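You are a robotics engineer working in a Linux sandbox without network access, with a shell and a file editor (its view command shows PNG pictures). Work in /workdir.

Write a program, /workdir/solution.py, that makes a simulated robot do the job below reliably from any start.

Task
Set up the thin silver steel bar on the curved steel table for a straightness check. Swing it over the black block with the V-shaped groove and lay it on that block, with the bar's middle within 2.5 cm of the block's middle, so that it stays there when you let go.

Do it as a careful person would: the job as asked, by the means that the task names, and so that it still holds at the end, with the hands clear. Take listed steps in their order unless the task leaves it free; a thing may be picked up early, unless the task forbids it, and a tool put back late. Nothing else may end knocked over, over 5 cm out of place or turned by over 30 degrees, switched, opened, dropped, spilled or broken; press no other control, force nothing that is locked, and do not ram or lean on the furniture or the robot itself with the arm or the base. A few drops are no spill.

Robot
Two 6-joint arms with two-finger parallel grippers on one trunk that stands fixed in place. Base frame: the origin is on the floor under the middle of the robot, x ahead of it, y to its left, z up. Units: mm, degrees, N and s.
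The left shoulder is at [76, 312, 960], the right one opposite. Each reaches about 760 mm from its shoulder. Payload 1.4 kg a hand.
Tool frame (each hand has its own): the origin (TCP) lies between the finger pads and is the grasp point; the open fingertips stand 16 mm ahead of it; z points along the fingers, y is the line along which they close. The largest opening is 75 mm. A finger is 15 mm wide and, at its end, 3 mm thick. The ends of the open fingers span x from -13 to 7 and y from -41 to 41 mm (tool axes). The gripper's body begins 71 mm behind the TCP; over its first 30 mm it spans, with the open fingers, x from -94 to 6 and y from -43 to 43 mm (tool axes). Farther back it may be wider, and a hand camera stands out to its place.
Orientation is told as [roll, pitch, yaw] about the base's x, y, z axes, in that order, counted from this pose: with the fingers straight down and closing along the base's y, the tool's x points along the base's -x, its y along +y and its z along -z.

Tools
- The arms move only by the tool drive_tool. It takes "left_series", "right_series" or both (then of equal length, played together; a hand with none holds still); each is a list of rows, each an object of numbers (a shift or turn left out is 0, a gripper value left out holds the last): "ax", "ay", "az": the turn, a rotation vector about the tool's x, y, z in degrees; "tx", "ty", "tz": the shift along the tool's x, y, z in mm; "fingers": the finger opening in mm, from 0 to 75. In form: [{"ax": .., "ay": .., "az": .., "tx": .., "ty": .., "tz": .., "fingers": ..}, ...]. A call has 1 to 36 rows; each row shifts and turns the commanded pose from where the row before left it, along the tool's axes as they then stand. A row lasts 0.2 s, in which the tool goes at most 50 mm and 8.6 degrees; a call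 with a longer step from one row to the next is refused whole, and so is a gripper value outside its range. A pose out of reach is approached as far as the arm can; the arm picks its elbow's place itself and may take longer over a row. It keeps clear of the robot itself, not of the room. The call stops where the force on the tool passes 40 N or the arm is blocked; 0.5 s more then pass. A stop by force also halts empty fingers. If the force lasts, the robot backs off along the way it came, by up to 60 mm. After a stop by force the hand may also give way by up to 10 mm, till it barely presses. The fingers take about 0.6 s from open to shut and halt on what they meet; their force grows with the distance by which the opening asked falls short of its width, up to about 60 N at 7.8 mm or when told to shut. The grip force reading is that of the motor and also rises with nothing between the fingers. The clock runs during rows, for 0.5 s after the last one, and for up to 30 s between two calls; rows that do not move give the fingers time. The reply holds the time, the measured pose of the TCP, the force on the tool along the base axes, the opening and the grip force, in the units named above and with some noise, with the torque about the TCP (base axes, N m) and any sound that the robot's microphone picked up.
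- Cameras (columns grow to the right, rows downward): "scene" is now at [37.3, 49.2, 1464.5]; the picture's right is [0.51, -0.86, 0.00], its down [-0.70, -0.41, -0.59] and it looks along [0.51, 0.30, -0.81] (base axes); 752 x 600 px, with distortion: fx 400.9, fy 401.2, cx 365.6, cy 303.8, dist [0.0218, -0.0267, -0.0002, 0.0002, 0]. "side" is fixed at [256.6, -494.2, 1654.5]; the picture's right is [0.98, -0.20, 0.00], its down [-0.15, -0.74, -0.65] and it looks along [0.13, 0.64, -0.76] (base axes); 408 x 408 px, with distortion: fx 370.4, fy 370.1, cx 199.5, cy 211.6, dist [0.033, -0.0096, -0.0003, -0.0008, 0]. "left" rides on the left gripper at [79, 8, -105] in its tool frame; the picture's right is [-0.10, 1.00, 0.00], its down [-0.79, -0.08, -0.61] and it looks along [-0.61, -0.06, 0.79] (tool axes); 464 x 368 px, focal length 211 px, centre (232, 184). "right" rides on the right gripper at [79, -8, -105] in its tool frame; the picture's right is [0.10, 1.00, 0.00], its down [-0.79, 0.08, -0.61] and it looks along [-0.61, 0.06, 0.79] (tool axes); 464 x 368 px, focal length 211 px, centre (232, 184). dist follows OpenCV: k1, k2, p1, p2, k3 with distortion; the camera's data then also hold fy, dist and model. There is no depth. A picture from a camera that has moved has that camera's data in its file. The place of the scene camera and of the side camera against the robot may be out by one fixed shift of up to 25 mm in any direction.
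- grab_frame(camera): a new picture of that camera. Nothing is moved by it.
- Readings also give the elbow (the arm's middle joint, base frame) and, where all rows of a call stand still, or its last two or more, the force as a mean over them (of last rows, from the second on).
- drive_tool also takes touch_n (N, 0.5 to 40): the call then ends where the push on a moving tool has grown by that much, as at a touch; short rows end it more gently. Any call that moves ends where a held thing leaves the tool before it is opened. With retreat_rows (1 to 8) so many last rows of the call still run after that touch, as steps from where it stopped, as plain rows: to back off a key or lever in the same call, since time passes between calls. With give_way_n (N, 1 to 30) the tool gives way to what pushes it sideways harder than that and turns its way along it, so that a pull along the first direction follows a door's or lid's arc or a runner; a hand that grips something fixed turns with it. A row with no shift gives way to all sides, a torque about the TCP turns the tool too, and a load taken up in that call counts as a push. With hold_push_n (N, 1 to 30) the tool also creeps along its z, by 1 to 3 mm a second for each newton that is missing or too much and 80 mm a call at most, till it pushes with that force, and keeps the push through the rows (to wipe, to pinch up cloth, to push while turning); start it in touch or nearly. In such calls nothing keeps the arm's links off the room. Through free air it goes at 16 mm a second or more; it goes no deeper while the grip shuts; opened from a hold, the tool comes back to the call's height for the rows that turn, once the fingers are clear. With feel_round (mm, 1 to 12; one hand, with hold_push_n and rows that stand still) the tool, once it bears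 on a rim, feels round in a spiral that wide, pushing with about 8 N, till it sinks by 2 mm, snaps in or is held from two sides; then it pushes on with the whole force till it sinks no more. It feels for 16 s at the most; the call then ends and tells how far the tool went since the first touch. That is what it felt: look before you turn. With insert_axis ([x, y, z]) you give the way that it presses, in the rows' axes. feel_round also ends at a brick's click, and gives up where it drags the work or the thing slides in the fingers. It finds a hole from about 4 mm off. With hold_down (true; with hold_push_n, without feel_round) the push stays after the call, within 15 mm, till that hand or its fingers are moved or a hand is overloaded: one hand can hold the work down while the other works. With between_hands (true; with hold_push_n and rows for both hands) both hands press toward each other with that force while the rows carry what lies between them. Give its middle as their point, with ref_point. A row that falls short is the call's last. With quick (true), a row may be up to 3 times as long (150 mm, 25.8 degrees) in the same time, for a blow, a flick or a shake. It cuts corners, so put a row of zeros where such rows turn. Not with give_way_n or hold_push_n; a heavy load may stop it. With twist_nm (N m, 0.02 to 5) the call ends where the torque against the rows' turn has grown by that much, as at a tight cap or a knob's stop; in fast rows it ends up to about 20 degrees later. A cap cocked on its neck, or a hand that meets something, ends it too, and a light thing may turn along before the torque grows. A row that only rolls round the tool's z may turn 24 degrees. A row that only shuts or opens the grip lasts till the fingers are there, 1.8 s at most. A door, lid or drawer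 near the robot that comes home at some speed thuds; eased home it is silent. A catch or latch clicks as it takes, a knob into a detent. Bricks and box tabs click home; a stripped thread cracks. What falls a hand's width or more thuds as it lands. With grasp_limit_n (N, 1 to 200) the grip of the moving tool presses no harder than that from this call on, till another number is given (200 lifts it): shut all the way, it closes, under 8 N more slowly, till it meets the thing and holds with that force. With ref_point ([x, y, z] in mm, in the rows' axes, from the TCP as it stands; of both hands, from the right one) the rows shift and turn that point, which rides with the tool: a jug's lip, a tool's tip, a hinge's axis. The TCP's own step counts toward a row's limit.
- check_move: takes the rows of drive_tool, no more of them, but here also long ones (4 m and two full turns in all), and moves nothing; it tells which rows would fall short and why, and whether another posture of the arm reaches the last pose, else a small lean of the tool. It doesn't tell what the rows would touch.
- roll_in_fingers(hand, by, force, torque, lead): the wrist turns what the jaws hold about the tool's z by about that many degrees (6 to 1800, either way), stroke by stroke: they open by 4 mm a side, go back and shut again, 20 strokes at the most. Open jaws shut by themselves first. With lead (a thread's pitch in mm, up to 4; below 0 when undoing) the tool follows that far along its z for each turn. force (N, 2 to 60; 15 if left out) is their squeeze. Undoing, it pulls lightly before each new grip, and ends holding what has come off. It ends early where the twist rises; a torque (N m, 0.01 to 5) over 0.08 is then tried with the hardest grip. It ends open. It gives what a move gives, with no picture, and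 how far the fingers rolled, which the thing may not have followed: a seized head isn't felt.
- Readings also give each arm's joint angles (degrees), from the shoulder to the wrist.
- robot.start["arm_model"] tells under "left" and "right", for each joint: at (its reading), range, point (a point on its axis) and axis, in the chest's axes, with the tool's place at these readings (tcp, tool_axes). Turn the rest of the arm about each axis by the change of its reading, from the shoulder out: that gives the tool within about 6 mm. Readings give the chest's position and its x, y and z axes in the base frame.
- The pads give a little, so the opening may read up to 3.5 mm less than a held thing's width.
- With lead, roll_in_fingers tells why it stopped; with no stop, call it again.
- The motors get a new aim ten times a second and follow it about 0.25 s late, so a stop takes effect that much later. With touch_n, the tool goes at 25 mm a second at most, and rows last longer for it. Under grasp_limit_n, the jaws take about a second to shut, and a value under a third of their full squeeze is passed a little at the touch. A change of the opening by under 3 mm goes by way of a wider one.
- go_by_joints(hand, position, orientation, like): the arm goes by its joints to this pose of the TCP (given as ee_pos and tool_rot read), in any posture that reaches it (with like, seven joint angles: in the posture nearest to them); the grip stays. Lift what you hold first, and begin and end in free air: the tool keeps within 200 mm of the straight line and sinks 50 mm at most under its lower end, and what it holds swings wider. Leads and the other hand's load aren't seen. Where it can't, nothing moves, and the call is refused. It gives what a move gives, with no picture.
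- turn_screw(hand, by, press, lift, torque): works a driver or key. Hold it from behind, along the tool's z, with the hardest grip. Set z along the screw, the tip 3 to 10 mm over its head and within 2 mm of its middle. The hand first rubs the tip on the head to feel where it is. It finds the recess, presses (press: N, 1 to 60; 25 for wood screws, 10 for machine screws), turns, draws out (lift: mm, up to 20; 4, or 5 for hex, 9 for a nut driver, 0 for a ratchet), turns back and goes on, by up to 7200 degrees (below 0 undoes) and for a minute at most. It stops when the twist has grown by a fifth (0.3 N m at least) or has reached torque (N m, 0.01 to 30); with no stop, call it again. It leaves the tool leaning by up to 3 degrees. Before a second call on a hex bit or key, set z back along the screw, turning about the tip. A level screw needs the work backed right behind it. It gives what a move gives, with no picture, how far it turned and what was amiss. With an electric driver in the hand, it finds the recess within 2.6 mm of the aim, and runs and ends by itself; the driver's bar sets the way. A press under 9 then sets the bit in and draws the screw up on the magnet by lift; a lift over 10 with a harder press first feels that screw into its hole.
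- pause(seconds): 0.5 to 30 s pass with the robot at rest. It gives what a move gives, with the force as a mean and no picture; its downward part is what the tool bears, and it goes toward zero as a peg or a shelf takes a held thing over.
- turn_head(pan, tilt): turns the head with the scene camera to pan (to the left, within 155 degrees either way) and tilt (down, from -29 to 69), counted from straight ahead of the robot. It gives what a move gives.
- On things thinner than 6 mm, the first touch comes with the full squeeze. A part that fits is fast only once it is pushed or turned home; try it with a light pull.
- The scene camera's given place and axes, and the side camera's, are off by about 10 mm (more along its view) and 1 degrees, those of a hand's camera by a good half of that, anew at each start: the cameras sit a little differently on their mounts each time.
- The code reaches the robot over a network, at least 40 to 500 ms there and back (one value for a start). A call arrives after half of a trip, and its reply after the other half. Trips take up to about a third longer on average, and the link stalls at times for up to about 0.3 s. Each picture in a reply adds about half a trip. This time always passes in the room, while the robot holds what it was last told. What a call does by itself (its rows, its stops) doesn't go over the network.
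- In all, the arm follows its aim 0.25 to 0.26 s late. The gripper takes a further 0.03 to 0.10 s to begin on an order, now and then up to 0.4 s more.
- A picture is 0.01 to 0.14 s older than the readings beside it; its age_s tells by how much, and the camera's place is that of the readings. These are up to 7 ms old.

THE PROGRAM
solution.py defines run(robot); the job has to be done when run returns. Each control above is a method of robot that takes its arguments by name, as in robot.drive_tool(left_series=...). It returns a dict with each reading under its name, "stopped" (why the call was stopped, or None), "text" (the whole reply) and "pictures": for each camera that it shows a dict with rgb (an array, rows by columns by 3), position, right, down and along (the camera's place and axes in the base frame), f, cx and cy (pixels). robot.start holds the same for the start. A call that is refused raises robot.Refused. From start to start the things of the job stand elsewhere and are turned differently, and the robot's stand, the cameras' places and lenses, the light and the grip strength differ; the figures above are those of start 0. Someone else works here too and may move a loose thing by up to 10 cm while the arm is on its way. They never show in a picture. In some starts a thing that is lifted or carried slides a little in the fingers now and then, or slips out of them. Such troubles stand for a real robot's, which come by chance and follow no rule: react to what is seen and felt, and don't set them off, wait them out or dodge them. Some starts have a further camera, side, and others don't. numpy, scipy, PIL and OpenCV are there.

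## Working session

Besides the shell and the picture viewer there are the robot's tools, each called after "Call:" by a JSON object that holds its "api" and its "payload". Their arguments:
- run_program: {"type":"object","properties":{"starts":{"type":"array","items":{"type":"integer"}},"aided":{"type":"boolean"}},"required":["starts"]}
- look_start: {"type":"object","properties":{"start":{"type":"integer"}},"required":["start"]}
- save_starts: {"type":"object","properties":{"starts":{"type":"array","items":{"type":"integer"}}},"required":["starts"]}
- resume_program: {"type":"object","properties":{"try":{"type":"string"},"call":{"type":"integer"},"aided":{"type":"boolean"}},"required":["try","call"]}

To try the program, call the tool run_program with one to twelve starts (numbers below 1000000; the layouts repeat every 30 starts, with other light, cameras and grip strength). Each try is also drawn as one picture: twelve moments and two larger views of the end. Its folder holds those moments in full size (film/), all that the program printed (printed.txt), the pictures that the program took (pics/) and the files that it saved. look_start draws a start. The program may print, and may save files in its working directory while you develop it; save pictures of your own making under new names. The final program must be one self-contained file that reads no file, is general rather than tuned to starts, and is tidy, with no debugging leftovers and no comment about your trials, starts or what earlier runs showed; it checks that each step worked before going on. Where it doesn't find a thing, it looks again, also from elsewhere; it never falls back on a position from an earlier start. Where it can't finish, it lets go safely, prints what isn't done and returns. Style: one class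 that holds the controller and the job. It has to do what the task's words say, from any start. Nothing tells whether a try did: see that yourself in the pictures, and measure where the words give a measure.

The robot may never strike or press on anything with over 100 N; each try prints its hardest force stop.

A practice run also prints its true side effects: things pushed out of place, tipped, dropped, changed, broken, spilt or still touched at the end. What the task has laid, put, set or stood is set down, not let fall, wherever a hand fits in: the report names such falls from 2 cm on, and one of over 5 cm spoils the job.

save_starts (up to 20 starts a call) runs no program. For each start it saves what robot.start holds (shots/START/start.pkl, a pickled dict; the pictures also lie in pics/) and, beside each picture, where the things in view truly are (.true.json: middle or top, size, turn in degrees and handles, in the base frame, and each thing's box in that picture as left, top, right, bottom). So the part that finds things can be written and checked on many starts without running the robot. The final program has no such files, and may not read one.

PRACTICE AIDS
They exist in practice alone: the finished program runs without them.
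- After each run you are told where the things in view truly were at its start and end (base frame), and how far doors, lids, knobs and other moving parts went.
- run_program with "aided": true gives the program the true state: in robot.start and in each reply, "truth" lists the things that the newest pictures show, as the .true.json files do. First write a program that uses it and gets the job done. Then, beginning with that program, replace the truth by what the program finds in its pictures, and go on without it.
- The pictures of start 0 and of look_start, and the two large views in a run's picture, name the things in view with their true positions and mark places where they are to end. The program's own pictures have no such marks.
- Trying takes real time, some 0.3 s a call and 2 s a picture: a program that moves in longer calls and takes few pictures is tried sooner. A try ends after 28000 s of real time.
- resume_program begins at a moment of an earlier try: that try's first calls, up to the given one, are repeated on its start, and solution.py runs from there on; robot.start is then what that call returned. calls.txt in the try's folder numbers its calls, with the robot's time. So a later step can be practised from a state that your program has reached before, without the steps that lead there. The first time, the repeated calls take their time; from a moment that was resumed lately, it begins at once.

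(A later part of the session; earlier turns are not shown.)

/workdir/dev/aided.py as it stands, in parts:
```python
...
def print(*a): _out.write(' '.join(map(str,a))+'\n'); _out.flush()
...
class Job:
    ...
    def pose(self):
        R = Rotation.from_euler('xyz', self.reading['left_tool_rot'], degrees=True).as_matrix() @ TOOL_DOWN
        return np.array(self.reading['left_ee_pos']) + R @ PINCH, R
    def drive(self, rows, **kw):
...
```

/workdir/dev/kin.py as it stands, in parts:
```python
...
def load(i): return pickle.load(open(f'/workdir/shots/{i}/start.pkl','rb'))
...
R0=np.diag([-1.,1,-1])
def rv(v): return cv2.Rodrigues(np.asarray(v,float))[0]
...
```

```bash
cd /workdir; for s in 14 2 6; do echo == $s; grep -v '^plan' runs/005_start$s/trace.txt | sed 's/  */ /g; s/block \[.*\] [-0-9.]* gap/gap/; s/miss \[[^]]*\]//; s/\.0//g' | cut -c1-150 | head -62; done
```

```text
== 14
 start scene bar [558, 382, 954] 150 0 in tool [-300.8 -93.9 75.1] gap 75 None
move [ 497. 417. 1047.]  q [-17. 34. 43. 82. 75. -45.] err [20.9 7.3 6.5] [ 1.5 -5. 0.7]
move [ 497. 417. 1047.]  q [-17. 34. 43. 82. 75. -45.] err [23.4 7.5 9. ] [ 1.7 -5.6 -0.3]
 look left bar [558, 382, 954] 150 0 in tool [ 0.6 -34.5 111.3] gap 75 None
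move [536. 394. 997.]  q [-15. 37. 51. 70. 69. -41.] err [-55.4 -15.9 -18.1] [-2.9 11.2 -0.3]
move [536. 394. 997.]  q [-15. 37. 51. 70. 69. -41.] err [-0.9 -2.1 7.9] [-0.1 -0.7 -0. ]
 near left bar [558, 382, 954] 150 0 in tool [ 4.7 2.1 56.4] gap 75 None
move [563. 379. 972.]  q [-13. 42. 48. 66. 70. -39.] err [-1.3 -0. 1.7] [-0.1 -0.5 -0.3]
 hover left bar [558, 382, 954] 150 0 in tool [14.2 0.6 14.5] gap 40 None
press [563.6 379.3 972.8] [2.3, 1.1, 4]
 touch left bar [558, 382, 954] 150 0 in tool [15. -0.6 13. ] gap 40.2 None
 shut left bar [554, 375, 954] 152 25 in tool [15.2 -9.7 12.6] gap 10 None
move [ 564. 380. 1048.]  q [-13. 41. 34. 75. 70. -38.] err [ 4.4 1.1 -11.6] [0.2 0.4 0.2]
move [ 564. 380. 1048.]  q [-13. 41. 34. 75. 70. -38.] err [16. 4.4 4.3] [ 0.9 -3.5 0.3]
 lifted left bar [567, 377, 1021] 153 32 in tool [ 24.6 -16.4 18. ] gap 10 None
STOP stopped in row 14 (left hand): the force on the tool passed its limit at 40 N (the readings are from after the stop); the commanded pose is now t
move [ 546. 152. 1034.]  q [18. 42. 34. 74. 97. 15.] err [ 32.2 -23.4 6.6] [-4.9 -6.3 -0.7]
move [ 546. 152. 1034.]  q [18. 42. 34. 74. 97. 15.] err [ 17.8 -10.2 7.1] [-2.2 -3.9 -0.2]
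 over left bar [551, 156, 1007] 180 29 in tool [29.7 15.8 19.9] gap 10 None
 over scene bar [551, 156, 1007] 180 29 in tool [29.7 15.8 19.9] gap 10 None
move [ 576. 151. 1004.]  q [16. 47. 34. 68. 94. 14.] err [-12.6 -0.3 16.6] [ 0. -0.2 -0.6]
move [ 576. 151. 1004.]  q [16. 47. 34. 68. 94. 14.] err [-11.1 -2.2 13. ] [-0.8 -0.1 -1. ]
 low left bar [552, 160, 991] 179 27 in tool [24.2 12.9 14.5] gap 10 None
press [ 563.7 147.6 1015.3] [-12.4, 0.2, -0.5]
 seated left bar [552, 158, 990] 179 27 in tool [23.1 12.1 14.4] gap 10 None
 open left bar [557, 151, 981] 179 104 in tool [24.8 12.9 25.5] gap 23.7 None
move [ 554. 142. 1072.]  q [17. 39. 34. 70. 91. 15.] err [ 17.3 12. -18.5] [ 2.9 -0. 1.9]
move [ 554. 142. 1072.]  q [17. 39. 34. 70. 91. 15.] err [13.4 0.7 -1.7] [ 0.3 -1.5 0.6]
 above left bar [557, 151, 981] 179 104 in tool [62.8 19.2 62. ] gap 23.9 None
move [ 508. 145. 1085.]  q [19. 22. 58. 61. 93. 17.] err [-24.2 5.6 -7.8] [ 1.4 6.8 -0.5]
move [ 508. 145. 1085.]  q [19. 22. 58. 61. 93. 17.] err [ 0.3 -0.5 4.8] [-0.1 -0.6 0.1]
 back left bar [557, 151, 981] 179 104 in tool [ 29. 24.2 113.6] gap 75 None
move [ 254. 474. 1047.]  q [-36. -3. 90. 82. 91. -36.] err [-3. 1. 1.6] [ 0.6 -0.6 0.6]
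 end scene bar [557, 151, 981] 179 104 in tool [-293. -335.1 70.2] gap 75 None
== 2
 start scene bar [578, 291, 954] 150 0 in tool [-338.6 -171.3 75.1] gap 75 None
move [ 517. 326. 1047.]  q [ 0. 37. 34. 82. 97. -5.] err [-1.9 1.5 3.2] [ 0.2 -0.3 -0.2]
 look left bar [578, 291, 954] 150 0 in tool [ -0.4 -52.2 124.9] gap 75 None
move [556. 304. 997.]  q [ -4. 32. 61. 58. 72. -30.] err [ 2.1 -1.7 -5.6] [-0. 0.6 0.6]
 near left bar [578, 291, 954] 150 0 in tool [ 2. 0.4 43.5] gap 75 None
move [583. 288. 972.]  q [ -2. 39. 56. 55. 73. -28.] err [-2.8 1. 5. ] [-0.1 -0.1 -0.5]
 hover left bar [578, 291, 954] 150 0 in tool [15.4 0.5 17.3] gap 40.1 None
press [584. 289.2 955.9] [6.9, 2, 6.1]
press [583.9 289.3 955.8] [4.6, 1.9, 5.4]
 touch left bar [578, 291, 954] 150 0 in tool [ 5.9 -1.6 -1.9] gap 39.8 None
 shut left bar [579, 293, 954] 150 5 in tool [ 6.5 0.4 -2.1] gap 9.8 None
STOP stopped in row 9 (left hand): the held thing left the tool; the commanded pose is now the measured one
move [ 584. 289. 1031.]  q [ -2. 44. 34. 71. 72. -28.] err [-1.2 0.3 -1.4] [ 0.1 -0.3 -0. ]
 lifted left bar [568, 295, 954] 157 0 in tool [56.8 -4.1 52.3] gap 0 None
move [ 504. 322. 1047.]  q [ -4. 34. 43. 82. 81. -25.] err [ 3.1 -2.9 -5.8] [-0.2 0.2 -0.8]
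 look left bar [568, 295, 954] 157 0 in tool [-27.2 0.6 106. ] gap 74.7 None
move [545. 305. 997.]  q [ -4. 27. 68. 53. 75. -23.] err [-2.7 3.4 -0.4] [0.5 0.6 0.8]
 near left bar [568, 295, 954] 157 0 in tool [-0.8 -2.6 51.4] gap 74.7 None
move [574. 293. 972.]  q [ -2. 34. 64. 51. 76. -21.] err [-3.3 1.2 7.5] [-0.2 -0.2 -0.1]
 hover left bar [568, 295, 954] 157 0 in tool [16.5 0.2 19.6] gap 40.1 None
press [574.5 293.8 958.8] [2.4, -0.1, 1.8]
press [574.8 293.6 956. ] [4.9, 0.4, 5.2]
 touch left bar [568, 295, 954] 157 0 in tool [ 6.7 -1.4 -2.3] gap 40.1 None
 shut left bar [571, 301, 955] 158 28 in tool [ 6.8 2.1 -3.9] gap 9.9 None
move [ 577. 296. 1031.]  q [ -2. 41. 39. 69. 76. -22.] err [ -3.3 -1.5 -10.3] [-0.3 1.5 -0.2]
 lifted left bar [567, 299, 1020] 157 30 in tool [ 7.2 1.4 -4.1] gap 9.9 None
STOP stopped in row 8 (left hand): the held thing left the tool; the commanded pose is now the measured one
move [ 575. 131. 1034.]  q [ 19. 44. 34. 68. 101. 33.] err [ 0.9 66. -0.4] [ 4. 2.8 -15.4]
move [ 575. 131. 1034.]  q [ 19. 44. 34. 68. 101. 33.] err [-0.7 3.1 -6.1] [ 0.2 0.8 -0.6]
 over left bar [551, 257, 953] 145 79 in tool [ 24.9 135.3 47.7] gap 0 None
 over scene bar [551, 257, 953] 145 79 in tool [ 24.9 135.3 47.7] gap 0 None
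move [ 604. 138. 1004.]  q [17. 48. 34. 62. 99. 32.] err [ 0.2 -1.6 4.3] [-0. -0.8 0.3]
 low left bar [551, 257, 953] 145 79 in tool [ 34.5 137.7 10.3] gap 0 None
move [ 606. 132. 1061.]  q [ 21. 43. 34. 58. 110. 28.] err [ 0.4 3.6 -11. ] [0.7 2.2 0.5]
 lost scene bar [551, 257, 953] 145 79 in tool [ 78.4 139.7 40.8] gap 74.8 None
move [ 494. 297. 1046.]  q [ -1. 31. 47. 82. 78. -34.] err [2.1 0.6 5.2] [ 0.4 -0.8 0.1]
 look left bar [551, 257, 953] 145 79 in tool [-25. -6.3 117.1] gap 74.8 None
move [531. 271. 996.]  q [ -1. 26. 71. 55. 71. -31.] err [-2.7 1. -2.1] [ 0.1 0.4 -0.1]
 near left bar [551, 257, 953] 145 79 in tool [-0.5 0.9 49.5] gap 74.8 None
move [556. 254. 971.]  q [ 2. 32. 68. 51. 72. -29.] err [-4.9 -0.9 6. ] [-0.4 -0.2 -0.5]
 hover left bar [551, 257, 953] 145 79 in tool [15.6 3.7 18.4] gap 40.1 None
press [555.1 252.6 957.4] [1.7, 0.8, 2.2]
press [555.5 252.2 955.7] [3.3, 1.3, 5.1]
 touch left bar [551, 257, 953] 145 79 in tool [ 6.8 1.3 -1.5] gap 39.6 None
 shut left bar [552, 258, 953] 145 81 in tool [ 7.7 1.6 -2. ] gap 10 None
move [ 557. 252. 1031.]  q [ 2. 36. 47. 68. 72. -29.] err [ -4. 2.2 -12.4] [0.1 0.9 0.2]
move [ 557. 252. 1031.]  q [ 2. 36. 47. 68. 72. -29.] err [-0.1 0.5 1.2] [0. 0.4 0.3]
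 lifted left bar [552, 259, 1028] 145 81 in tool [ 8.5 2.2 -1. ] gap 10 None
move [ 575. 131. 1034.]  q [ 19. 44. 34. 68. 101. 33.] err [-1.4 -1.6 0.9] [ 0. 0.5 -0.5]
 over left bar [568, 132, 1030] -167 90 in tool [5.9 4.4 1.1] gap 10 None
 over scene bar [568, 132, 1030] -167 90 in tool [5.9 4.4 1.1] gap 10 None
move [ 604. 138. 1004.]  q [17. 48. 34. 62. 99. 32.] err [-1.5 -1.5 2.9] [ 0.2 -0.5 0.3]
 low left bar [596, 136, 1002] -166 92 in tool [7.6 1.6 0.3] gap 10 None
press [603.3 136.2 990.5] [6.7, -2.2, 4.5]
press [603.6 136.4 990.2] [7, -2.7, 6.4]
 seated left bar [598, 137, 985] -166 92 in tool [7. 2.9 0.7] gap 10 None
 open left bar [598, 138, 981] -168 94 in tool [11.8 8.2 5.5] gap 24 None
move [ 596. 132. 1049.]  q [ 18. 43. 34. 62. 100. 32.] err [ 1.5 2.4 -14.3] [ 0.5 1. -0.1]
move [ 596. 132. 1049.]  q [ 18. 43. 34. 62. 100. 32.] err [0.1 0.9 5.6] [-0.1 -0.5 0.2]
 above left bar [598, 138, 981] -168 94 in tool [42.5 22.2 56.1] gap 24 None
move [ 538. 118. 1070.]  q [ 22. 27. 56. 57. 103. 36.] err [ 1.7 -0.5 -5.1] [ 0.2 0.8 -0.3]
 back left bar [598, 138, 981] -168 94 in tool [ 2.3 26.1 100.8] gap 74.9 None
== 6
 start scene bar [568, 215, 954] 150 0 in tool [-328.2 -247. 75.9] gap 75 None
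move [ 507. 250. 1047.]  q [ 5. 35. 41. 82. 82. -23.] err [-0.6 3.5 2.6] [ 0.4 -0.5 0.5]
 look left bar [568, 215, 954] 150 0 in tool [-28.4 -6.8 116.2] gap 75 None
move [546. 228. 997.]  q [ 7. 41. 44. 72. 80. -21.] err [-1.9 -2.3 1.1] [-0.1 0.3 -0.6]
 near left bar [568, 215, 954] 150 0 in tool [-4.6 3.5 50.7] gap 75 None
move [573. 212. 972.]  q [ 8. 50. 34. 73. 81. -20.] err [-0.6 -1.2 -0.8] [-0.5 -0. -0. ]
 hover left bar [568, 215, 954] 150 0 in tool [12.8 1.4 12.9] gap 40 None
press [574.1 210.4 954.7] [7, -0.9, 4.6]
press [574.1 210.1 954. ] [-4.8, 0.5, 2]
 touch left bar [568, 215, 954] 150 0 in tool [ 7. 1.2 -3.4] gap 39.8 None
 shut left bar [568, 216, 954] 155 5 in tool [ 7.4 0.4 -3.9] gap 10.1 None
STOP stopped in row 8 (left hand): the held thing left the tool; the commanded pose is now the measured one
move [ 575. 212. 1029.]  q [ 8. 44. 34. 71. 81. -20.] err [ 2.6 -0.8 -12.4] [0.5 1.2 0.1]
move [ 575. 212. 1029.]  q [ 8. 44. 34. 71. 81. -20.] err [ 0.7 0.2 -8.9] [ 0.4 1. -0. ]
 lifted left bar [579, 237, 952] 151 101 in tool [44.1 20.6 53.6] gap 0 None
move [ 518. 271. 1045.]  q [ 3. 37. 39. 82. 81. -25.] err [ 3.2 -1.9 -3.5] [-0.3 -0.3 0.1]
 look left bar [579, 237, 952] 151 101 in tool [-23.5 -2.9 108.8] gap 75.2 None
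move [557. 249. 995.]  q [ 4. 44. 38. 74. 80. -23.] err [-4.8 4.5 9.6] [ 0.3 -0.6 0.1]
 near left bar [579, 237, 952] 151 101 in tool [-5.8 -2.1 60.9] gap 75.2 None
move [584. 234. 970.]  q [ 7. 50. 34. 71. 84. -21.] err [-1.2 -2.2 -0.5] [-0.8 0.7 -0.4]
 hover left bar [579, 237, 952] 151 101 in tool [13. 1.8 13.4] gap 40.1 None
press [584.9 231.4 954.1] [6.5, 0.2, 3.9]
press [584.9 231.4 953.8] [5.8, -0.9, 5.6]
 touch left bar [579, 237, 952] 151 101 in tool [ 7.9 1.9 -1.7] gap 40.1 None
 shut left bar [577, 233, 952] 157 105 in tool [ 7.7 -2.3 -1.8] gap 9.8 None
move [ 585. 231. 1029.]  q [ 6. 44. 34. 70. 80. -21.] err [ -0.3 0.3 -23. ] [0.8 2.3 0.1]
move [ 585. 231. 1029.]  q [ 6. 44. 34. 70. 80. -21.] err [-1.8 -0.6 1.6] [ 0.1 -0.1 -0.1]
 lifted left bar [576, 230, 1028] 157 105 in tool [ 6.1 -3.9 -1.5] gap 9.8 None
move [ 506. 96. 1034.]  q [24. 42. 34. 78. 94. 21.] err [0.4 0.1 5.5] [-0.1 -0.2 -0.4]
 over left bar [501, 92, 1038] -178 97 in tool [ 5.2 -4. -0.5] gap 9.8 None
 over scene bar [501, 92, 1038] -178 97 in tool [ 5.2 -4. -0.5] gap 9.8 None
move [ 536. 94. 1004.]  q [22. 46. 34. 73. 92. 20.] err [-1. 1.5 8.7] [ 0.2 -1.2 0.7]
 low left bar [528, 91, 1012] -177 95 in tool [ 6.1 -4.4 -1.8] gap 9.8 None
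press [536.4 94.8 987.4] [6.7, -4.1, 2.8]
press [536.9 94.8 987. ] [4.7, -2.3, 4.5]
 seated left bar [531, 91, 986] -177 95 in tool [ 5.7 -4. -1.3] gap 9.8 None
 open left bar [531, 92, 982] 179 86 in tool [10.4 0.1 3.8] gap 24 None
move [ 528. 93. 1045.]  q [23. 41. 34. 73. 92. 20.] err [ 1.9 0.3 -8.5] [0.3 0.7 0. ]
 above left bar [531, 92, 982] 179 86 in tool [26.4 6.8 47.7] gap 24.1 None
move [ 470. 98. 1052.]  q [25. 24. 60. 65. 93. 23.] err [-1.3 1.6 -4.5] [ 0.5 0.5 -0. ]
 back left bar [531, 92, 982] 179 86 in tool [-22.4 6.5 87.3] gap 75.2 None
move [ 238. 461. 1054.]  q [-35. -9. 94. 82. 91. -35.] err [-2. -1.3 0.1] [-0. -0.7 0.1]
 end scene bar [531, 92, 982] 179 86 in tool [-278.7 -380.5 71.3] gap 75.2 None
```

View /workdir/runs/005_start14/film.png

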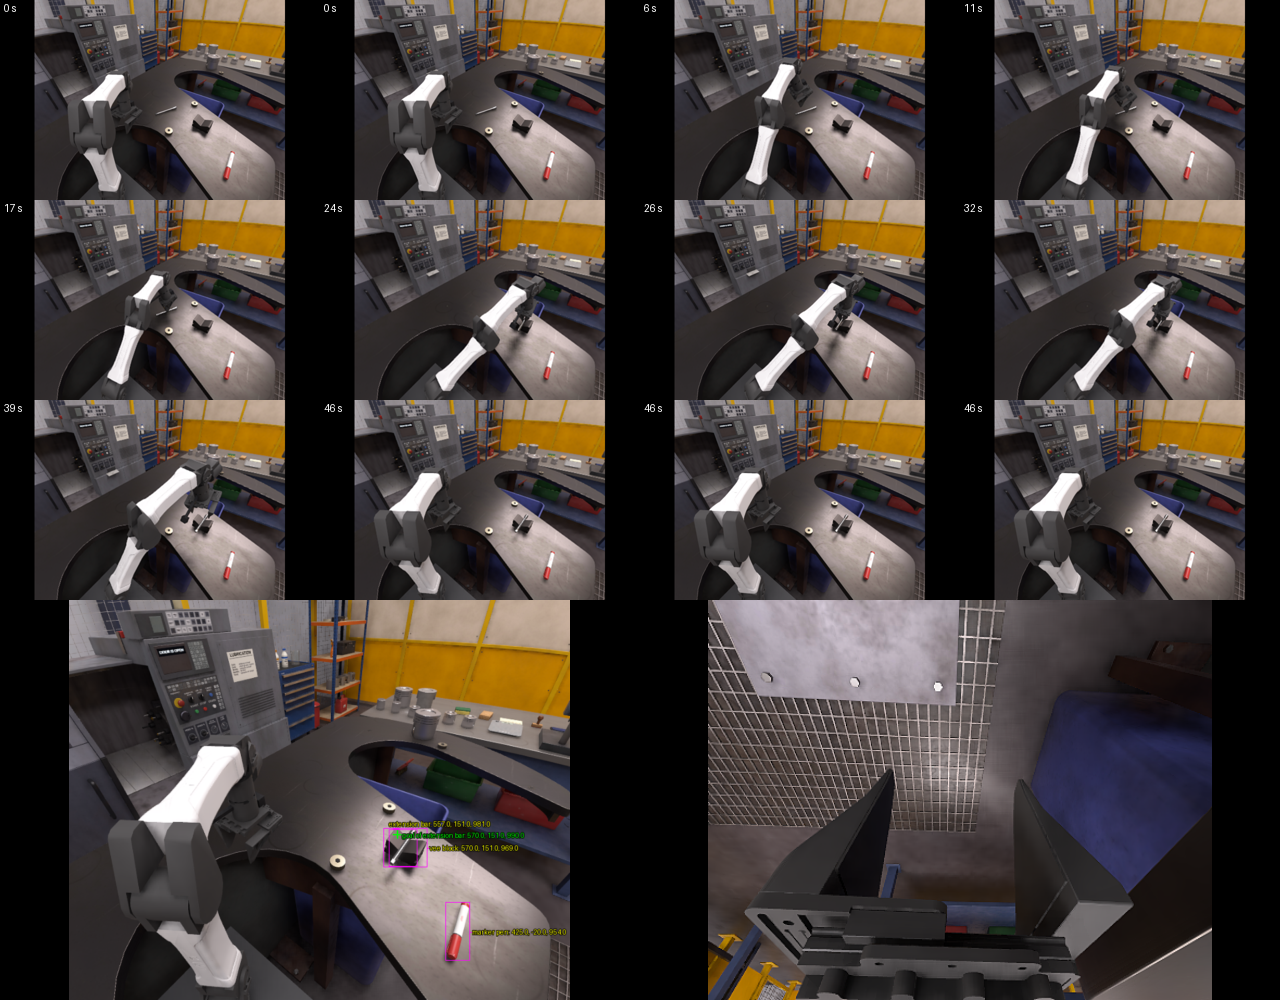

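```bash
cd /workdir; grep STOP runs/005_start14/trace.txt; grep plan runs/005_start14/trace.txt; python3 -c "
import pickle
L=pickle.load(open('runs/005_start14/log.pkl','rb'))
for e in L:
    r=e['reading'];print(e['tag'],r['t'],r['left_joint angles'],r['left_wrist_force'],r['left_wrist_torque'],r['left_tool_rot'])
import sys; sys.path.insert(0,'dev')
from kin import *
for i in range(20): print(i,load(i)['left_joint angles'],load(i)['right_joint angles'])
"
```

```text
STOP stopped in row 14 (left hand): the force on the tool passed its limit at 40 N (the readings are from after the stop); the commanded pose is now the measured one
plan (0.30867331050905045, array([ 0.8660254, -0.5      ,  0.       ]), 30, 6, array([ 0.99939083, -0.0348995 , -0.        ]), array([ 0.,  0.,  0., -0.,  0., -0.]), array([ 0., -0.,  0.,  0.,  0.,  0.]), array([-13.,  41.,  55.,  61.,  70., -39.]), array([18., 49., 34., 68., 98., 14.]))
start 0.0 [-36.2, 2.7, 0.0, 90.8, 83.3, 89.9, -36.3] [-0.4, -1.0, -0.8] [0.01, -0.03, 0.03] [1.9, -2.6, -0.1]
look 7.4 [-16.8, 34.1, 0.0, 42.5, 76.8, 75.3, -45.1] [-4.3, -2.0, -7.5] [0.37, -1.24, 0.02] [10.3, -28.5, -34.4]
near 11.5 [-15.2, 36.2, 0.0, 50.8, 70.1, 68.9, -41.1] [-7.2, -1.9, -3.5] [0.05, 0.0, 0.02] [0.3, -30.7, -30.2]
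hover 13.3 [-12.8, 41.4, 0.0, 49.4, 65.8, 69.8, -39.0] [-7.0, -1.8, -2.8] [-0.05, -0.03, -0.04] [0.2, -30.5, -30.4]
touch 15.6 [-12.8, 41.0, 0.0, 50.7, 64.4, 69.8, -38.9] [2.3, 1.1, 4.0] [0.05, 0.07, -0.03] [0.6, -30.9, -30.6]
shut 16.6 [-12.8, 41.0, 0.0, 50.7, 64.2, 69.9, -38.9] [2.8, 2.6, 3.7] [0.01, 0.15, 0.0] [0.8, -31.0, -30.7]
lifted 20.5 [-13.0, 41.8, 0.0, 33.5, 71.0, 69.7, -38.1] [-7.7, -2.7, -8.7] [0.21, -0.67, 0.01] [8.4, -37.9, -34.2]
over 25.8 [18.2, 43.6, 0.0, 31.8, 70.6, 96.2, 15.0] [7.4, -2.9, 0.9] [-0.25, -0.64, -0.01] [-4.1, -34.3, -0.1]
over 25.8 [18.2, 43.6, 0.0, 31.8, 70.6, 96.2, 15.0] [7.4, -2.9, 0.9] [-0.25, -0.64, -0.01] [-4.1, -34.3, -0.1]
low 29.3 [16.5, 43.4, 0.0, 37.2, 67.9, 92.8, 14.0] [-9.3, -1.2, 0.5] [0.1, 0.06, 0.0] [-5.8, -31.1, -0.1]
seated 31.6 [16.5, 42.7, 0.0, 38.8, 66.9, 92.5, 14.2] [-12.4, 0.2, -0.5] [0.05, 0.11, -0.02] [-6.3, -31.1, 0.2]
open 32.6 [16.6, 42.9, 0.0, 38.2, 66.8, 91.2, 14.8] [-0.5, -3.2, 6.7] [0.05, 0.2, -0.07] [-7.9, -31.2, 0.7]
above 36.2 [16.7, 41.5, 0.0, 30.3, 69.5, 92.1, 14.9] [-3.5, 1.8, -5.3] [-0.22, -0.82, 0.01] [-9.7, -37.7, 2.3]
back 40.3 [18.9, 22.3, 0.0, 56.7, 61.7, 93.6, 16.7] [5.1, -0.9, 4.5] [0.01, 0.02, -0.04] [-9.9, -38.3, 2.5]
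end 45.9 [-36.1, -4.4, 0.0, 90.9, 81.6, 91.0, -35.8] [0.5, -0.8, 0.7] [0.06, 0.0, 0.05] [7.8, -9.1, -0.2]
0 [-36.2, 1.4, 0.0, 90.7, 87.5, 90.4, -35.9] [0.2, 26.8, 0.0, 93.3, 60.0, 89.6, -0.2]
1 [-36.2, 1.5, 0.0, 90.8, 88.2, 90.2, -35.8] [0.0, 26.8, 0.0, 93.2, 59.6, 89.6, -0.3]
2 [-36.2, 1.4, 0.0, 90.7, 87.6, 89.7, -36.0] [-0.2, 26.8, 0.0, 93.4, 60.0, 90.2, -0.3]
3 [-36.2, 1.4, 0.0, 90.8, 87.6, 90.4, -35.9] [-0.3, 26.8, 0.0, 93.3, 59.9, 90.4, -0.3]
4 [-36.2, 1.3, 0.0, 90.8, 87.5, 90.2, -36.1] [0.2, 26.9, 0.0, 93.5, 59.5, 89.7, -0.2]
5 [-36.2, 1.4, 0.0, 90.8, 87.7, 90.5, -35.8] [0.4, 26.8, 0.0, 93.4, 60.6, 89.7, -0.2]
6 [-36.2, 1.3, 0.0, 90.8, 87.6, 89.6, -36.0] [-0.2, 26.8, 0.0, 93.4, 59.9, 90.4, -0.3]
7 [-36.2, 1.4, 0.0, 90.8, 87.6, 90.4, -36.0] [-0.1, 26.8, 0.0, 93.3, 59.9, 89.7, -0.3]
8 [-36.2, 1.4, 0.0, 90.8, 87.6, 90.6, -35.9] [0.1, 26.8, 0.0, 93.3, 59.7, 90.0, -0.3]
9 [-36.2, 1.3, 0.0, 90.8, 87.6, 90.5, -36.0] [-0.3, 26.8, 0.0, 93.3, 60.0, 90.4, -0.2]
10 [-36.2, 1.4, 0.0, 90.8, 87.5, 90.5, -36.0] [-0.1, 26.8, 0.0, 93.3, 59.8, 89.6, -0.2]
11 [-36.1, 1.2, 0.0, 90.8, 88.2, 89.4, -35.8] [-0.3, 26.8, 0.0, 93.4, 60.1, 89.5, -0.3]
12 [-36.2, 1.6, 0.0, 90.8, 87.8, 89.6, -35.9] [-0.2, 26.8, 0.0, 93.4, 60.6, 89.7, -0.3]
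13 [-36.2, 1.5, 0.0, 90.7, 86.6, 90.6, -36.0] [0.0, 26.8, 0.0, 93.3, 59.9, 89.8, -0.3]
14 [-36.2, 2.7, 0.0, 90.8, 83.3, 89.9, -36.3] [0.1, 26.8, 0.0, 93.3, 59.9, 90.4, -0.3]
15 [-36.2, 1.4, 0.0, 90.7, 87.6, 89.7, -35.9] [-0.2, 26.8, 0.0, 93.4, 60.0, 90.5, -0.3]
16 [-36.2, 1.3, 0.0, 90.8, 87.7, 90.5, -35.9] [0.3, 26.8, 0.0, 93.3, 59.8, 89.6, -0.3]
17 [-36.3, 1.4, 0.0, 90.8, 87.4, 89.7, -35.9] [0.3, 26.8, 0.0, 93.4, 60.0, 90.4, -0.3]
18 [-36.2, 1.4, 0.0, 90.8, 87.5, 90.3, -35.9] [-0.2, 26.8, 0.0, 93.3, 59.7, 90.5, -0.2]
19 [-36.2, 1.3, 0.0, 90.8, 87.4, 89.8, -36.0] [0.3, 26.8, 0.0, 93.3, 59.7, 90.3, -0.3]
```

```bash
cd /workdir; cat > dev/overlay.py <<'E'
import sys,pickle,numpy as np,cv2
sys.path.insert(0,'/workdir/dev')
from kin import rv
PROF=np.array([(-45,0),(45,0),(45,48),(35,48),(3,30),(-3,30),(-35,48),(-45,48)],float)
def proj(pic,P):
    Q=(P-pic['position'])@np.array([pic['right'],pic['down'],pic['along']]).T
    return pic['f']*Q[:,:2]/np.maximum(Q[:,2:],1)+[pic['cx']-.5,pic['cy']-.5]
def draw(e):
    pic=e['pic'];im=pic['rgb'][:,:,::-1].copy();T={t['name']:t for t in e['truth']}
    if 'vee block' in T:
        v=T['vee block'];R=rv([0,0,np.radians(v['yaw']+90)])
        for x in(-30,30):
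            P=np.c_[np.full(8,x),PROF]@R.T+v['centre']-[0,0,24]
            cv2.polylines(im,[np.int32(proj(pic,P))],True,(0,255,0),1)
    if 'extension bar' in T:
        b=T['extension bar'];a=np.radians(b['yaw']);d=np.array([np.cos(a),np.sin(a),0])
        cv2.polylines(im,[np.int32(proj(pic,np.array([b['centre']+75*d,b['centre']-75*d])))],False,(255,0,255),1)
    cv2.putText(im,e['tag'],(5,22),0,0.7,(0,255,255),2)
    return im
if __name__=='__main__':
    L=[e for e in pickle.load(open(sys.argv[1]+'/log.pkl','rb')) if e['cam']=='left']
    t=[draw(e) for e in L][:12]
    while len(t)%4: t.append(np.zeros_like(t[0]))
    cv2.imwrite('/workdir/dev/v.png',np.vstack([np.hstack(t[r:r+4]) for r in range(0,len(t),4)]))
E
python3 dev/overlay.py runs/005_start14
```

```text
(no output)
```

View /workdir/dev/v.png

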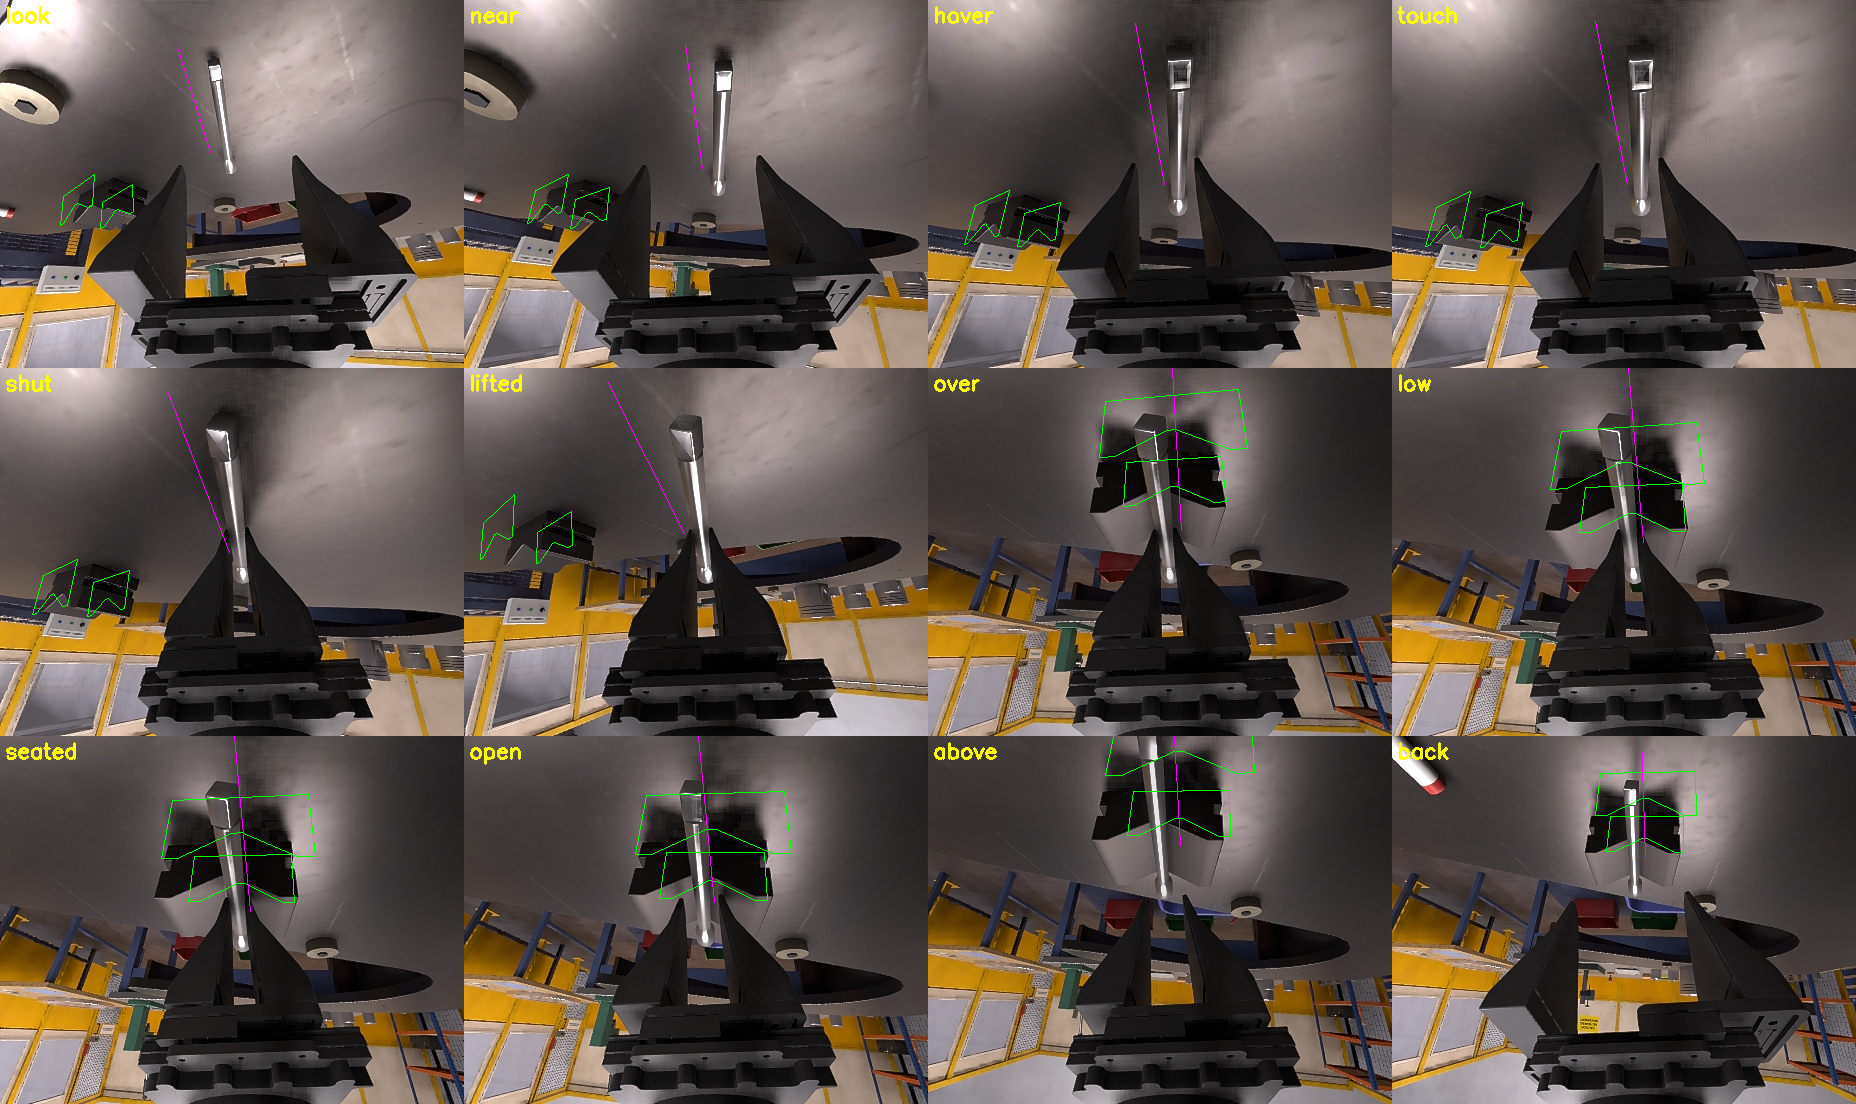

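```bash
cd /workdir; cat > dev/vis.py <<'E'
import numpy as np, cv2
from scipy.spatial.transform import Rotation
UP=np.array([0,0,1.])
def block_edges():
    """rows: point, tangent, normal of the upright face, normal of the other face"""
    rows=[]
    def add(a,b,n1,n2,count):
        a,b=np.array(a,float),np.array(b,float)
        for t in (np.arange(count)+.5)/count: rows.append(np.r_[a+t*(b-a),(b-a)/np.linalg.norm(b-a),n1,n2])
    for sx in (-1,1):
        x=30*sx;end=(sx,0,0)
        add((x,-45,0),(x,45,0),end,(0,0,-1),8)
        for sy in (-1,1):
            add((x,45*sy,48),(x,35*sy,48),end,(0,0,1),2)
            add((x,35*sy,48),(x,3*sy,30),end,(0,-.49*sy,.87),5)
            add((x,45*sy,0),(x,45*sy,15),end,(0,sy,0),2)
            add((x,45*sy,26),(x,45*sy,48),end,(0,sy,0),3)
    for sy in (-1,1):
        add((-30,45*sy,48),(30,45*sy,48),(0,sy,0),(0,0,1),7)
        add((-30,45*sy,0),(30,45*sy,0),(0,sy,0),(0,0,-1),6)
    r=np.array(rows,np.float32); r[:,2]-=35
    return r[:,:3],r[:,3:6],r[:,6:9],r[:,9:]
EDGES=block_edges()
class View:
    def __init__(s,pic):
        rgb=pic['rgb'];s.f=pic['f'];s.c=np.array([pic['cx']-.5,pic['cy']-.5],np.float32)
        if 'dist' in pic:
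            K=np.array([[pic['f'],0,s.c[0]],[0,pic['fy'],s.c[1]],[0,0,1]]);K2=K.copy();K2[1,1]=s.f
            rgb=cv2.undistort(rgb,K,np.array(pic['dist']),None,K2)
        s.rgb=rgb;s.R=np.array([pic['right'],pic['down'],pic['along']]).T;s.p=np.array(pic['position'])
        s.log=np.log(rgb.astype(np.float32).mean(2)+12);s.cache={}
    def grad(s,sig):
        if sig not in s.cache:
            g=cv2.GaussianBlur(s.log,(0,0),sig)
            s.cache[sig]=np.dstack([cv2.Sobel(g,-1,1,0),cv2.Sobel(g,-1,0,1)])*np.float32(sig*2.5/8)
        return s.cache[sig]
    def px(s,Q): return s.f*Q[...,:2]/np.maximum(Q[...,2:],10)+s.c
    def sample(s,im,uv): return cv2.remap(im,uv.astype(np.float32),None,cv2.INTER_LINEAR)
def block_score(v,p,R,sig,detail=False):
    # p (N,3), R (N,3,3) in the camera's frame
    P,T,N1,N2=EDGES;Rt=R.transpose(0,2,1).astype(np.float32);p=p.astype(np.float32)
    Q=P@Rt+p[:,None];line=np.cross(Q,T@Rt)
    eye=-(p[:,None]@R.astype(np.float32))-P
    side=np.einsum('npk,pk->np',eye,N1)>0;other=np.einsum('npk,pk->np',eye,N2)>0
    upright=N2[:,2]==0
    seen=np.where(upright,side^other,side|other)
    dark=side|(upright&other)
    n=line[...,:2]/np.linalg.norm(line[...,:2],axis=-1,keepdims=True)
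    inward=np.where(side[...,None],np.cross(N1,T)*np.sign(-(np.cross(N1,T)*N2).sum(1))[:,None],np.cross(N2,T)*np.sign(-(np.cross(N2,T)*N1).sum(1))[:,None]).astype(np.float32)
    out=-np.sign(((inward@Rt)*line).sum(-1))
    uv=v.px(Q);g=v.sample(v.grad(sig),uv)
    d=(g*n).sum(-1)*out;m=np.linalg.norm(g,axis=-1)+1e-6
    e=(d/m)**3*m/(m+np.where(dark,.15,.06))
    e=np.where(dark,e,np.abs(e)*.7)
    sc=(e*seen).sum(1)/seen.sum(1)
    return (sc,uv,seen,e,dark) if detail else sc
def anneal(score,start,spread,schedule,rng):
    X=start
    for sig,keep,count,size in schedule:
        s=np.concatenate([score(X[k:k+4000],sig) for k in range(0,len(X),4000)])
        o=np.argsort(-s)[:keep];X=X[o];best=s[o[0]]
        if count: X=np.vstack([X,X[rng.integers(0,keep,count)]+size*spread*rng.normal(size=(count,len(spread)))])
    return X[0],best
E
cat > dev/blockerr.py <<'E'
import sys,pickle,glob,time; sys.path.insert(0,'/workdir/dev')
from vis import *
from kin import rv,R0
rng=np.random.default_rng(0);tiles=[]
for d in sorted(glob.glob('runs/00[45]_*'),key=lambda x:int(x.split('start')[1])):
    L=pickle.load(open(d+'/log.pkl','rb'))
    for tag in ('over','seated','back'):
        e=[x for x in L if x['tag']==tag and x['cam']=='left'][-1]
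        T={t['name']:t for t in e['truth']};b=T['vee block'];v=View(e['pic'])
        pb=np.array(b['centre'])+[0,0,11];Rb=rv([0,0,np.radians(b['yaw']+90)])
        def pose(X): return (pb+X[:,:3]-v.p)@v.R, v.R.T@Rotation.from_rotvec(X[:,3:],degrees=True).as_matrix()@Rb
        f=lambda X,sig: block_score(v,*pose(X),sig)
        sp=np.array([35,35,35,12,12,10.]);t=time.time()
        x,s=anneal(f,rng.uniform(-1,1,(12000,6))*sp,np.array([4,4,4,3,3,3.]),[(5,100,3000,1),(3,60,2000,.7),(2,40,1500,.5),(1.3,20,1000,.3),(1.3,10,1000,.15),(1,10,600,.08),(1,1,0,0)],rng)
        r=e['reading'];dR=rv(np.radians(x[3:]));tcp=np.array(r['left_ee_pos'])
        true=dR.T@(tcp-pb-x[:3])+pb;q=r['left_joint angles'];Rz=rv([0,0,np.radians(-q[0])])
        print(d.split('start')[1],tag,f'{s:.2f}','dp',np.round((true-tcp)@Rz),'dR',np.round(-x[3:]@Rz,1),np.round(q),r['left_wrist_torque'][1],f'{time.time()-t:.1f}')
        sc,uv,seen,ee,dark=block_score(v,*pose(x[None]),1,True);im=v.rgb[:,:,::-1].copy()
        for p,k in zip(uv[0][seen[0]],ee[0][seen[0]]): cv2.circle(im,tuple(np.int32(np.round(p))),1,(0,255,0) if k>.3 else (0,0,255),-1)
        im=im[:220,110:360].copy();cv2.putText(im,d.split('start')[1]+f' {s:.2f}',(5,212),0,.6,(0,255,255),2);tiles.append(im)
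while len(tiles)%8: tiles.append(np.zeros_like(tiles[0]))
cv2.imwrite('dev/v.png',np.vstack([np.hstack(tiles[r:r+8]) for r in range(0,len(tiles),8)]))
E
python3 dev/blockerr.py | sed 's/  */ /g; s/\. / /g; s/\.\]/]/g'
```

```text
1 over 0.58 dp [-14 -3 25] dR [ 0.7 -5.1 -0.6] [20 49 0 27 66 93 9] 0.11 1.0
1 seated 0.55 dp [-18 -3 8] dR [ 2 -3.2 0.9] [18 44 0 51 40 90 10] 0.03 1.0
1 back 0.59 dp [-17 -6 9] dR [ 0.8 -2.6 0.9] [20 41 0 34 68 93 9] -0.02 1.0
2 over 0.49 dp [ 8 7 -0] dR [-0.6 -0.2 1.9] [ 20 45 0 31 70 101 33] 0.06 1.1
2 seated 0.51 dp [ 9 6 -1] dR [-1.2 0.8 1.8] [ 18 45 0 44 55 100 32] 0.1 1.1
2 back 0.52 dp [8 5 2] dR [-0.7 0.6 2 ] [ 22 28 0 55 57 102 35] 0.03 1.0
3 over 0.55 dp [ 5 -8 2] dR [-0.1 0.3 -0 ] [ 14 29 0 53 82 64 -60] 0.05 1.0
3 seated 0.49 dp [ 5 -6 2] dR [-0.7 -0 0.2] [ 19 29 0 65 68 64 -58] 0.05 1.0
3 back 0.60 dp [ 2 -11 1] dR [-0.2 -0.8 -0.2] [ 14 23 0 55 83 71 -63] -0.01 0.8
4 over 0.56 dp [ -4 3 -10] dR [-2.2 1.5 1.7] [ 31 43 0 34 76 109 55] 0.07 1.0
4 seated 0.52 dp [ -3 2 -11] dR [-2.4 1.6 0.9] [ 28 42 0 44 64 109 53] 0.07 0.9
4 back 0.55 dp [ -1 3 -12] dR [-1.7 2.3 2.6] [ 36 34 0 43 72 113 60] 0.02 0.9
5 over 0.56 dp [-2 -1 -1] dR [3.2 0.2 1.4] [20 45 0 33 63 92 4] -0.03 1.2
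5 seated 0.65 dp [-0 -0 -3] dR [ 2.2 0.6 -0.7] [20 46 0 44 47 91 6] 0.08 1.0
5 back 0.62 dp [-2 3 -2] dR [ 2.2 0.1 -0.1] [20 27 0 61 49 91 7] 0.05 1.0
6 over 0.56 dp [ 5 3 -1] dR [-2.8 -0.3 5.6] [24 43 0 30 80 94 20] 0.01 0.9
6 seated 0.50 dp [ 4 3 -0] dR [-3.5 0.2 4.3] [22 41 0 48 62 93 20] 0.06 0.9
6 back 0.61 dp [4 4 2] dR [-4.3 0.1 4.3] [25 24 0 61 65 94 22] 0.05 0.9
7 over 0.46 dp [ -9 7 -10] dR [-0.6 -1.5 2.8] [ 10 44 0 33 77 67 -86] -0.05 1.0
7 seated 0.50 dp [ -8 11 -11] dR [-0.8 1.4 -0.2] [ 13 44 0 44 67 67 -83] 0.09 1.1
7 back 0.56 dp [ 2 27 -26] dR [-17.2 5.9 2.8] [ -9 52 0 29 86 12 -112] -0.01 1.0
8 over 0.57 dp [ 2 -0 -3] dR [ 1.3 -2.2 -1.1] [ -4 33 0 48 83 66 -90] -0.06 1.0
8 seated 0.51 dp [ 3 -2 -3] dR [ 2.7 -1.7 -2.5] [ 1 35 0 55 77 66 -87] 0.01 0.9
8 back 0.61 dp [ 3 -3 -1] dR [ 2.4 -1.9 -1.9] [ -9 30 0 49 82 62 -96] 0.03 0.8
9 over 0.50 dp [-2 -4 -5] dR [ 0.9 4.3 -2.7] [ 22 14 0 76 81 115 90] -0.01 1.0
9 seated 0.55 dp [-3 -6 -5] dR [ 0.4 4.2 -3.3] [ 16 17 0 80 76 115 85] 0.07 0.8
9 back 0.51 dp [-2 -2 -6] dR [ 0.6 4.3 -2.8] [ 24 10 0 73 82 110 93] -0.03 0.9
10 over 0.52 dp [-3 5 -4] dR [ 0.6 0.1 -1.7] [ 2 12 0 77 82 66 -89] -0.07 1.0
10 seated 0.48 dp [-4 6 -3] dR [ 0.2 0.2 -1.9] [ 7 17 0 80 79 65 -85] 0.05 1.2
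10 back 0.57 dp [ 4 6 -0] dR [ 1.6 2.9 -5.3] [ -5 7 0 76 82 64 -97] -0.01 1.1
11 over 0.56 dp [-6 -5 15] dR [-0.3 -4.6 1.2] [16 18 0 70 66 90 -3] 0.03 1.0
11 seated 0.53 dp [-6 -6 15] dR [-0.4 -4.5 0.8] [16 23 0 76 55 90 -2] 0.09 1.0
11 back 0.63 dp [-7 -4 16] dR [-0.3 -4 1 ] [15 17 0 65 78 88 -2] -0.07 1.0
12 over 0.57 dp [-13 -1 17] dR [-2.6 -1.3 1.6] [14 13 0 77 64 88 -4] -0.02 1.0
12 seated 0.51 dp [-16 -3 17] dR [-2.2 -2 1.1] [14 18 0 82 54 89 -3] 0.06 1.0
12 back 0.59 dp [-15 -4 19] dR [-0.9 -1.5 1.3] [14 6 0 82 66 89 -4] -0.05 1.0
13 over 0.47 dp [-12 -5 1] dR [-1.1 3.4 -0.4] [ 21 31 0 51 81 110 66] 0.0 0.8
13 seated 0.51 dp [-11 -8 2] dR [-0.9 4.2 0.2] [ 18 36 0 52 76 112 64] 0.09 1.0
13 back 0.51 dp [-11 -5 0] dR [-1.5 4.2 0.5] [ 28 26 0 51 82 115 73] 0.02 0.9
14 over 0.56 dp [-18 7 -28] dR [-2.3 8 -0.2] [18 44 0 32 71 96 15] -0.64 1.0
14 seated 0.56 dp [-14 4 -19] dR [-1.6 8.2 -0.5] [16 43 0 39 67 92 14] 0.11 0.9
14 back 0.57 dp [ -3 7 -24] dR [-0.4 8.7 0.4] [19 22 0 57 62 94 17] 0.02 0.8
15 over 0.51 dp [-3 -0 -4] dR [ 0.3 1.6 -2.6] [ 21 43 0 32 80 83 -26] -0.03 0.9
15 seated 0.49 dp [-4 1 -5] dR [ 0.4 1.1 -1.1] [ 23 42 0 43 67 85 -26] 0.07 0.8
15 back 0.55 dp [-2 -0 -5] dR [-0.3 1.7 -3.4] [ 19 24 0 58 67 84 -29] 0.07 1.1
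16 over 0.59 dp [-4 6 -4] dR [ 2.5 0.2 -0.2] [ 10 30 0 51 80 67 -82] 0.01 0.9
16 seated 0.52 dp [-5 7 -4] dR [ 2.7 -0.2 0.8] [ 13 36 0 53 77 68 -78] 0.04 1.0
16 back 0.58 dp [-6 4 -6] dR [ 2.3 -0.7 0.4] [ 3 30 0 48 82 64 -88] 0.05 1.1
17 over 0.55 dp [-5 8 1] dR [ 0.4 4.6 -0.1] [ 36 31 0 51 82 116 69] 0.0 1.0
17 seated 0.50 dp [-5 6 1] dR [ 0.8 4.5 -0.3] [ 33 36 0 53 77 118 67] 0.1 0.9
17 back 0.55 dp [-6 9 1] dR [-0.1 4.7 0.1] [ 43 27 0 52 82 121 76] 0.07 1.0
18 over 0.52 dp [-16 -9 5] dR [-2.3 3.5 0.2] [ 26 34 0 48 77 101 27] 0.1 1.0
18 seated 0.53 dp [-19 -13 5] dR [-1.3 2.3 2.4] [ 25 35 0 56 66 102 26] 0.09 0.9
18 back 0.60 dp [-18 -11 6] dR [-1.7 2 0.7] [ 29 28 0 47 83 101 30] -0.05 0.9
```

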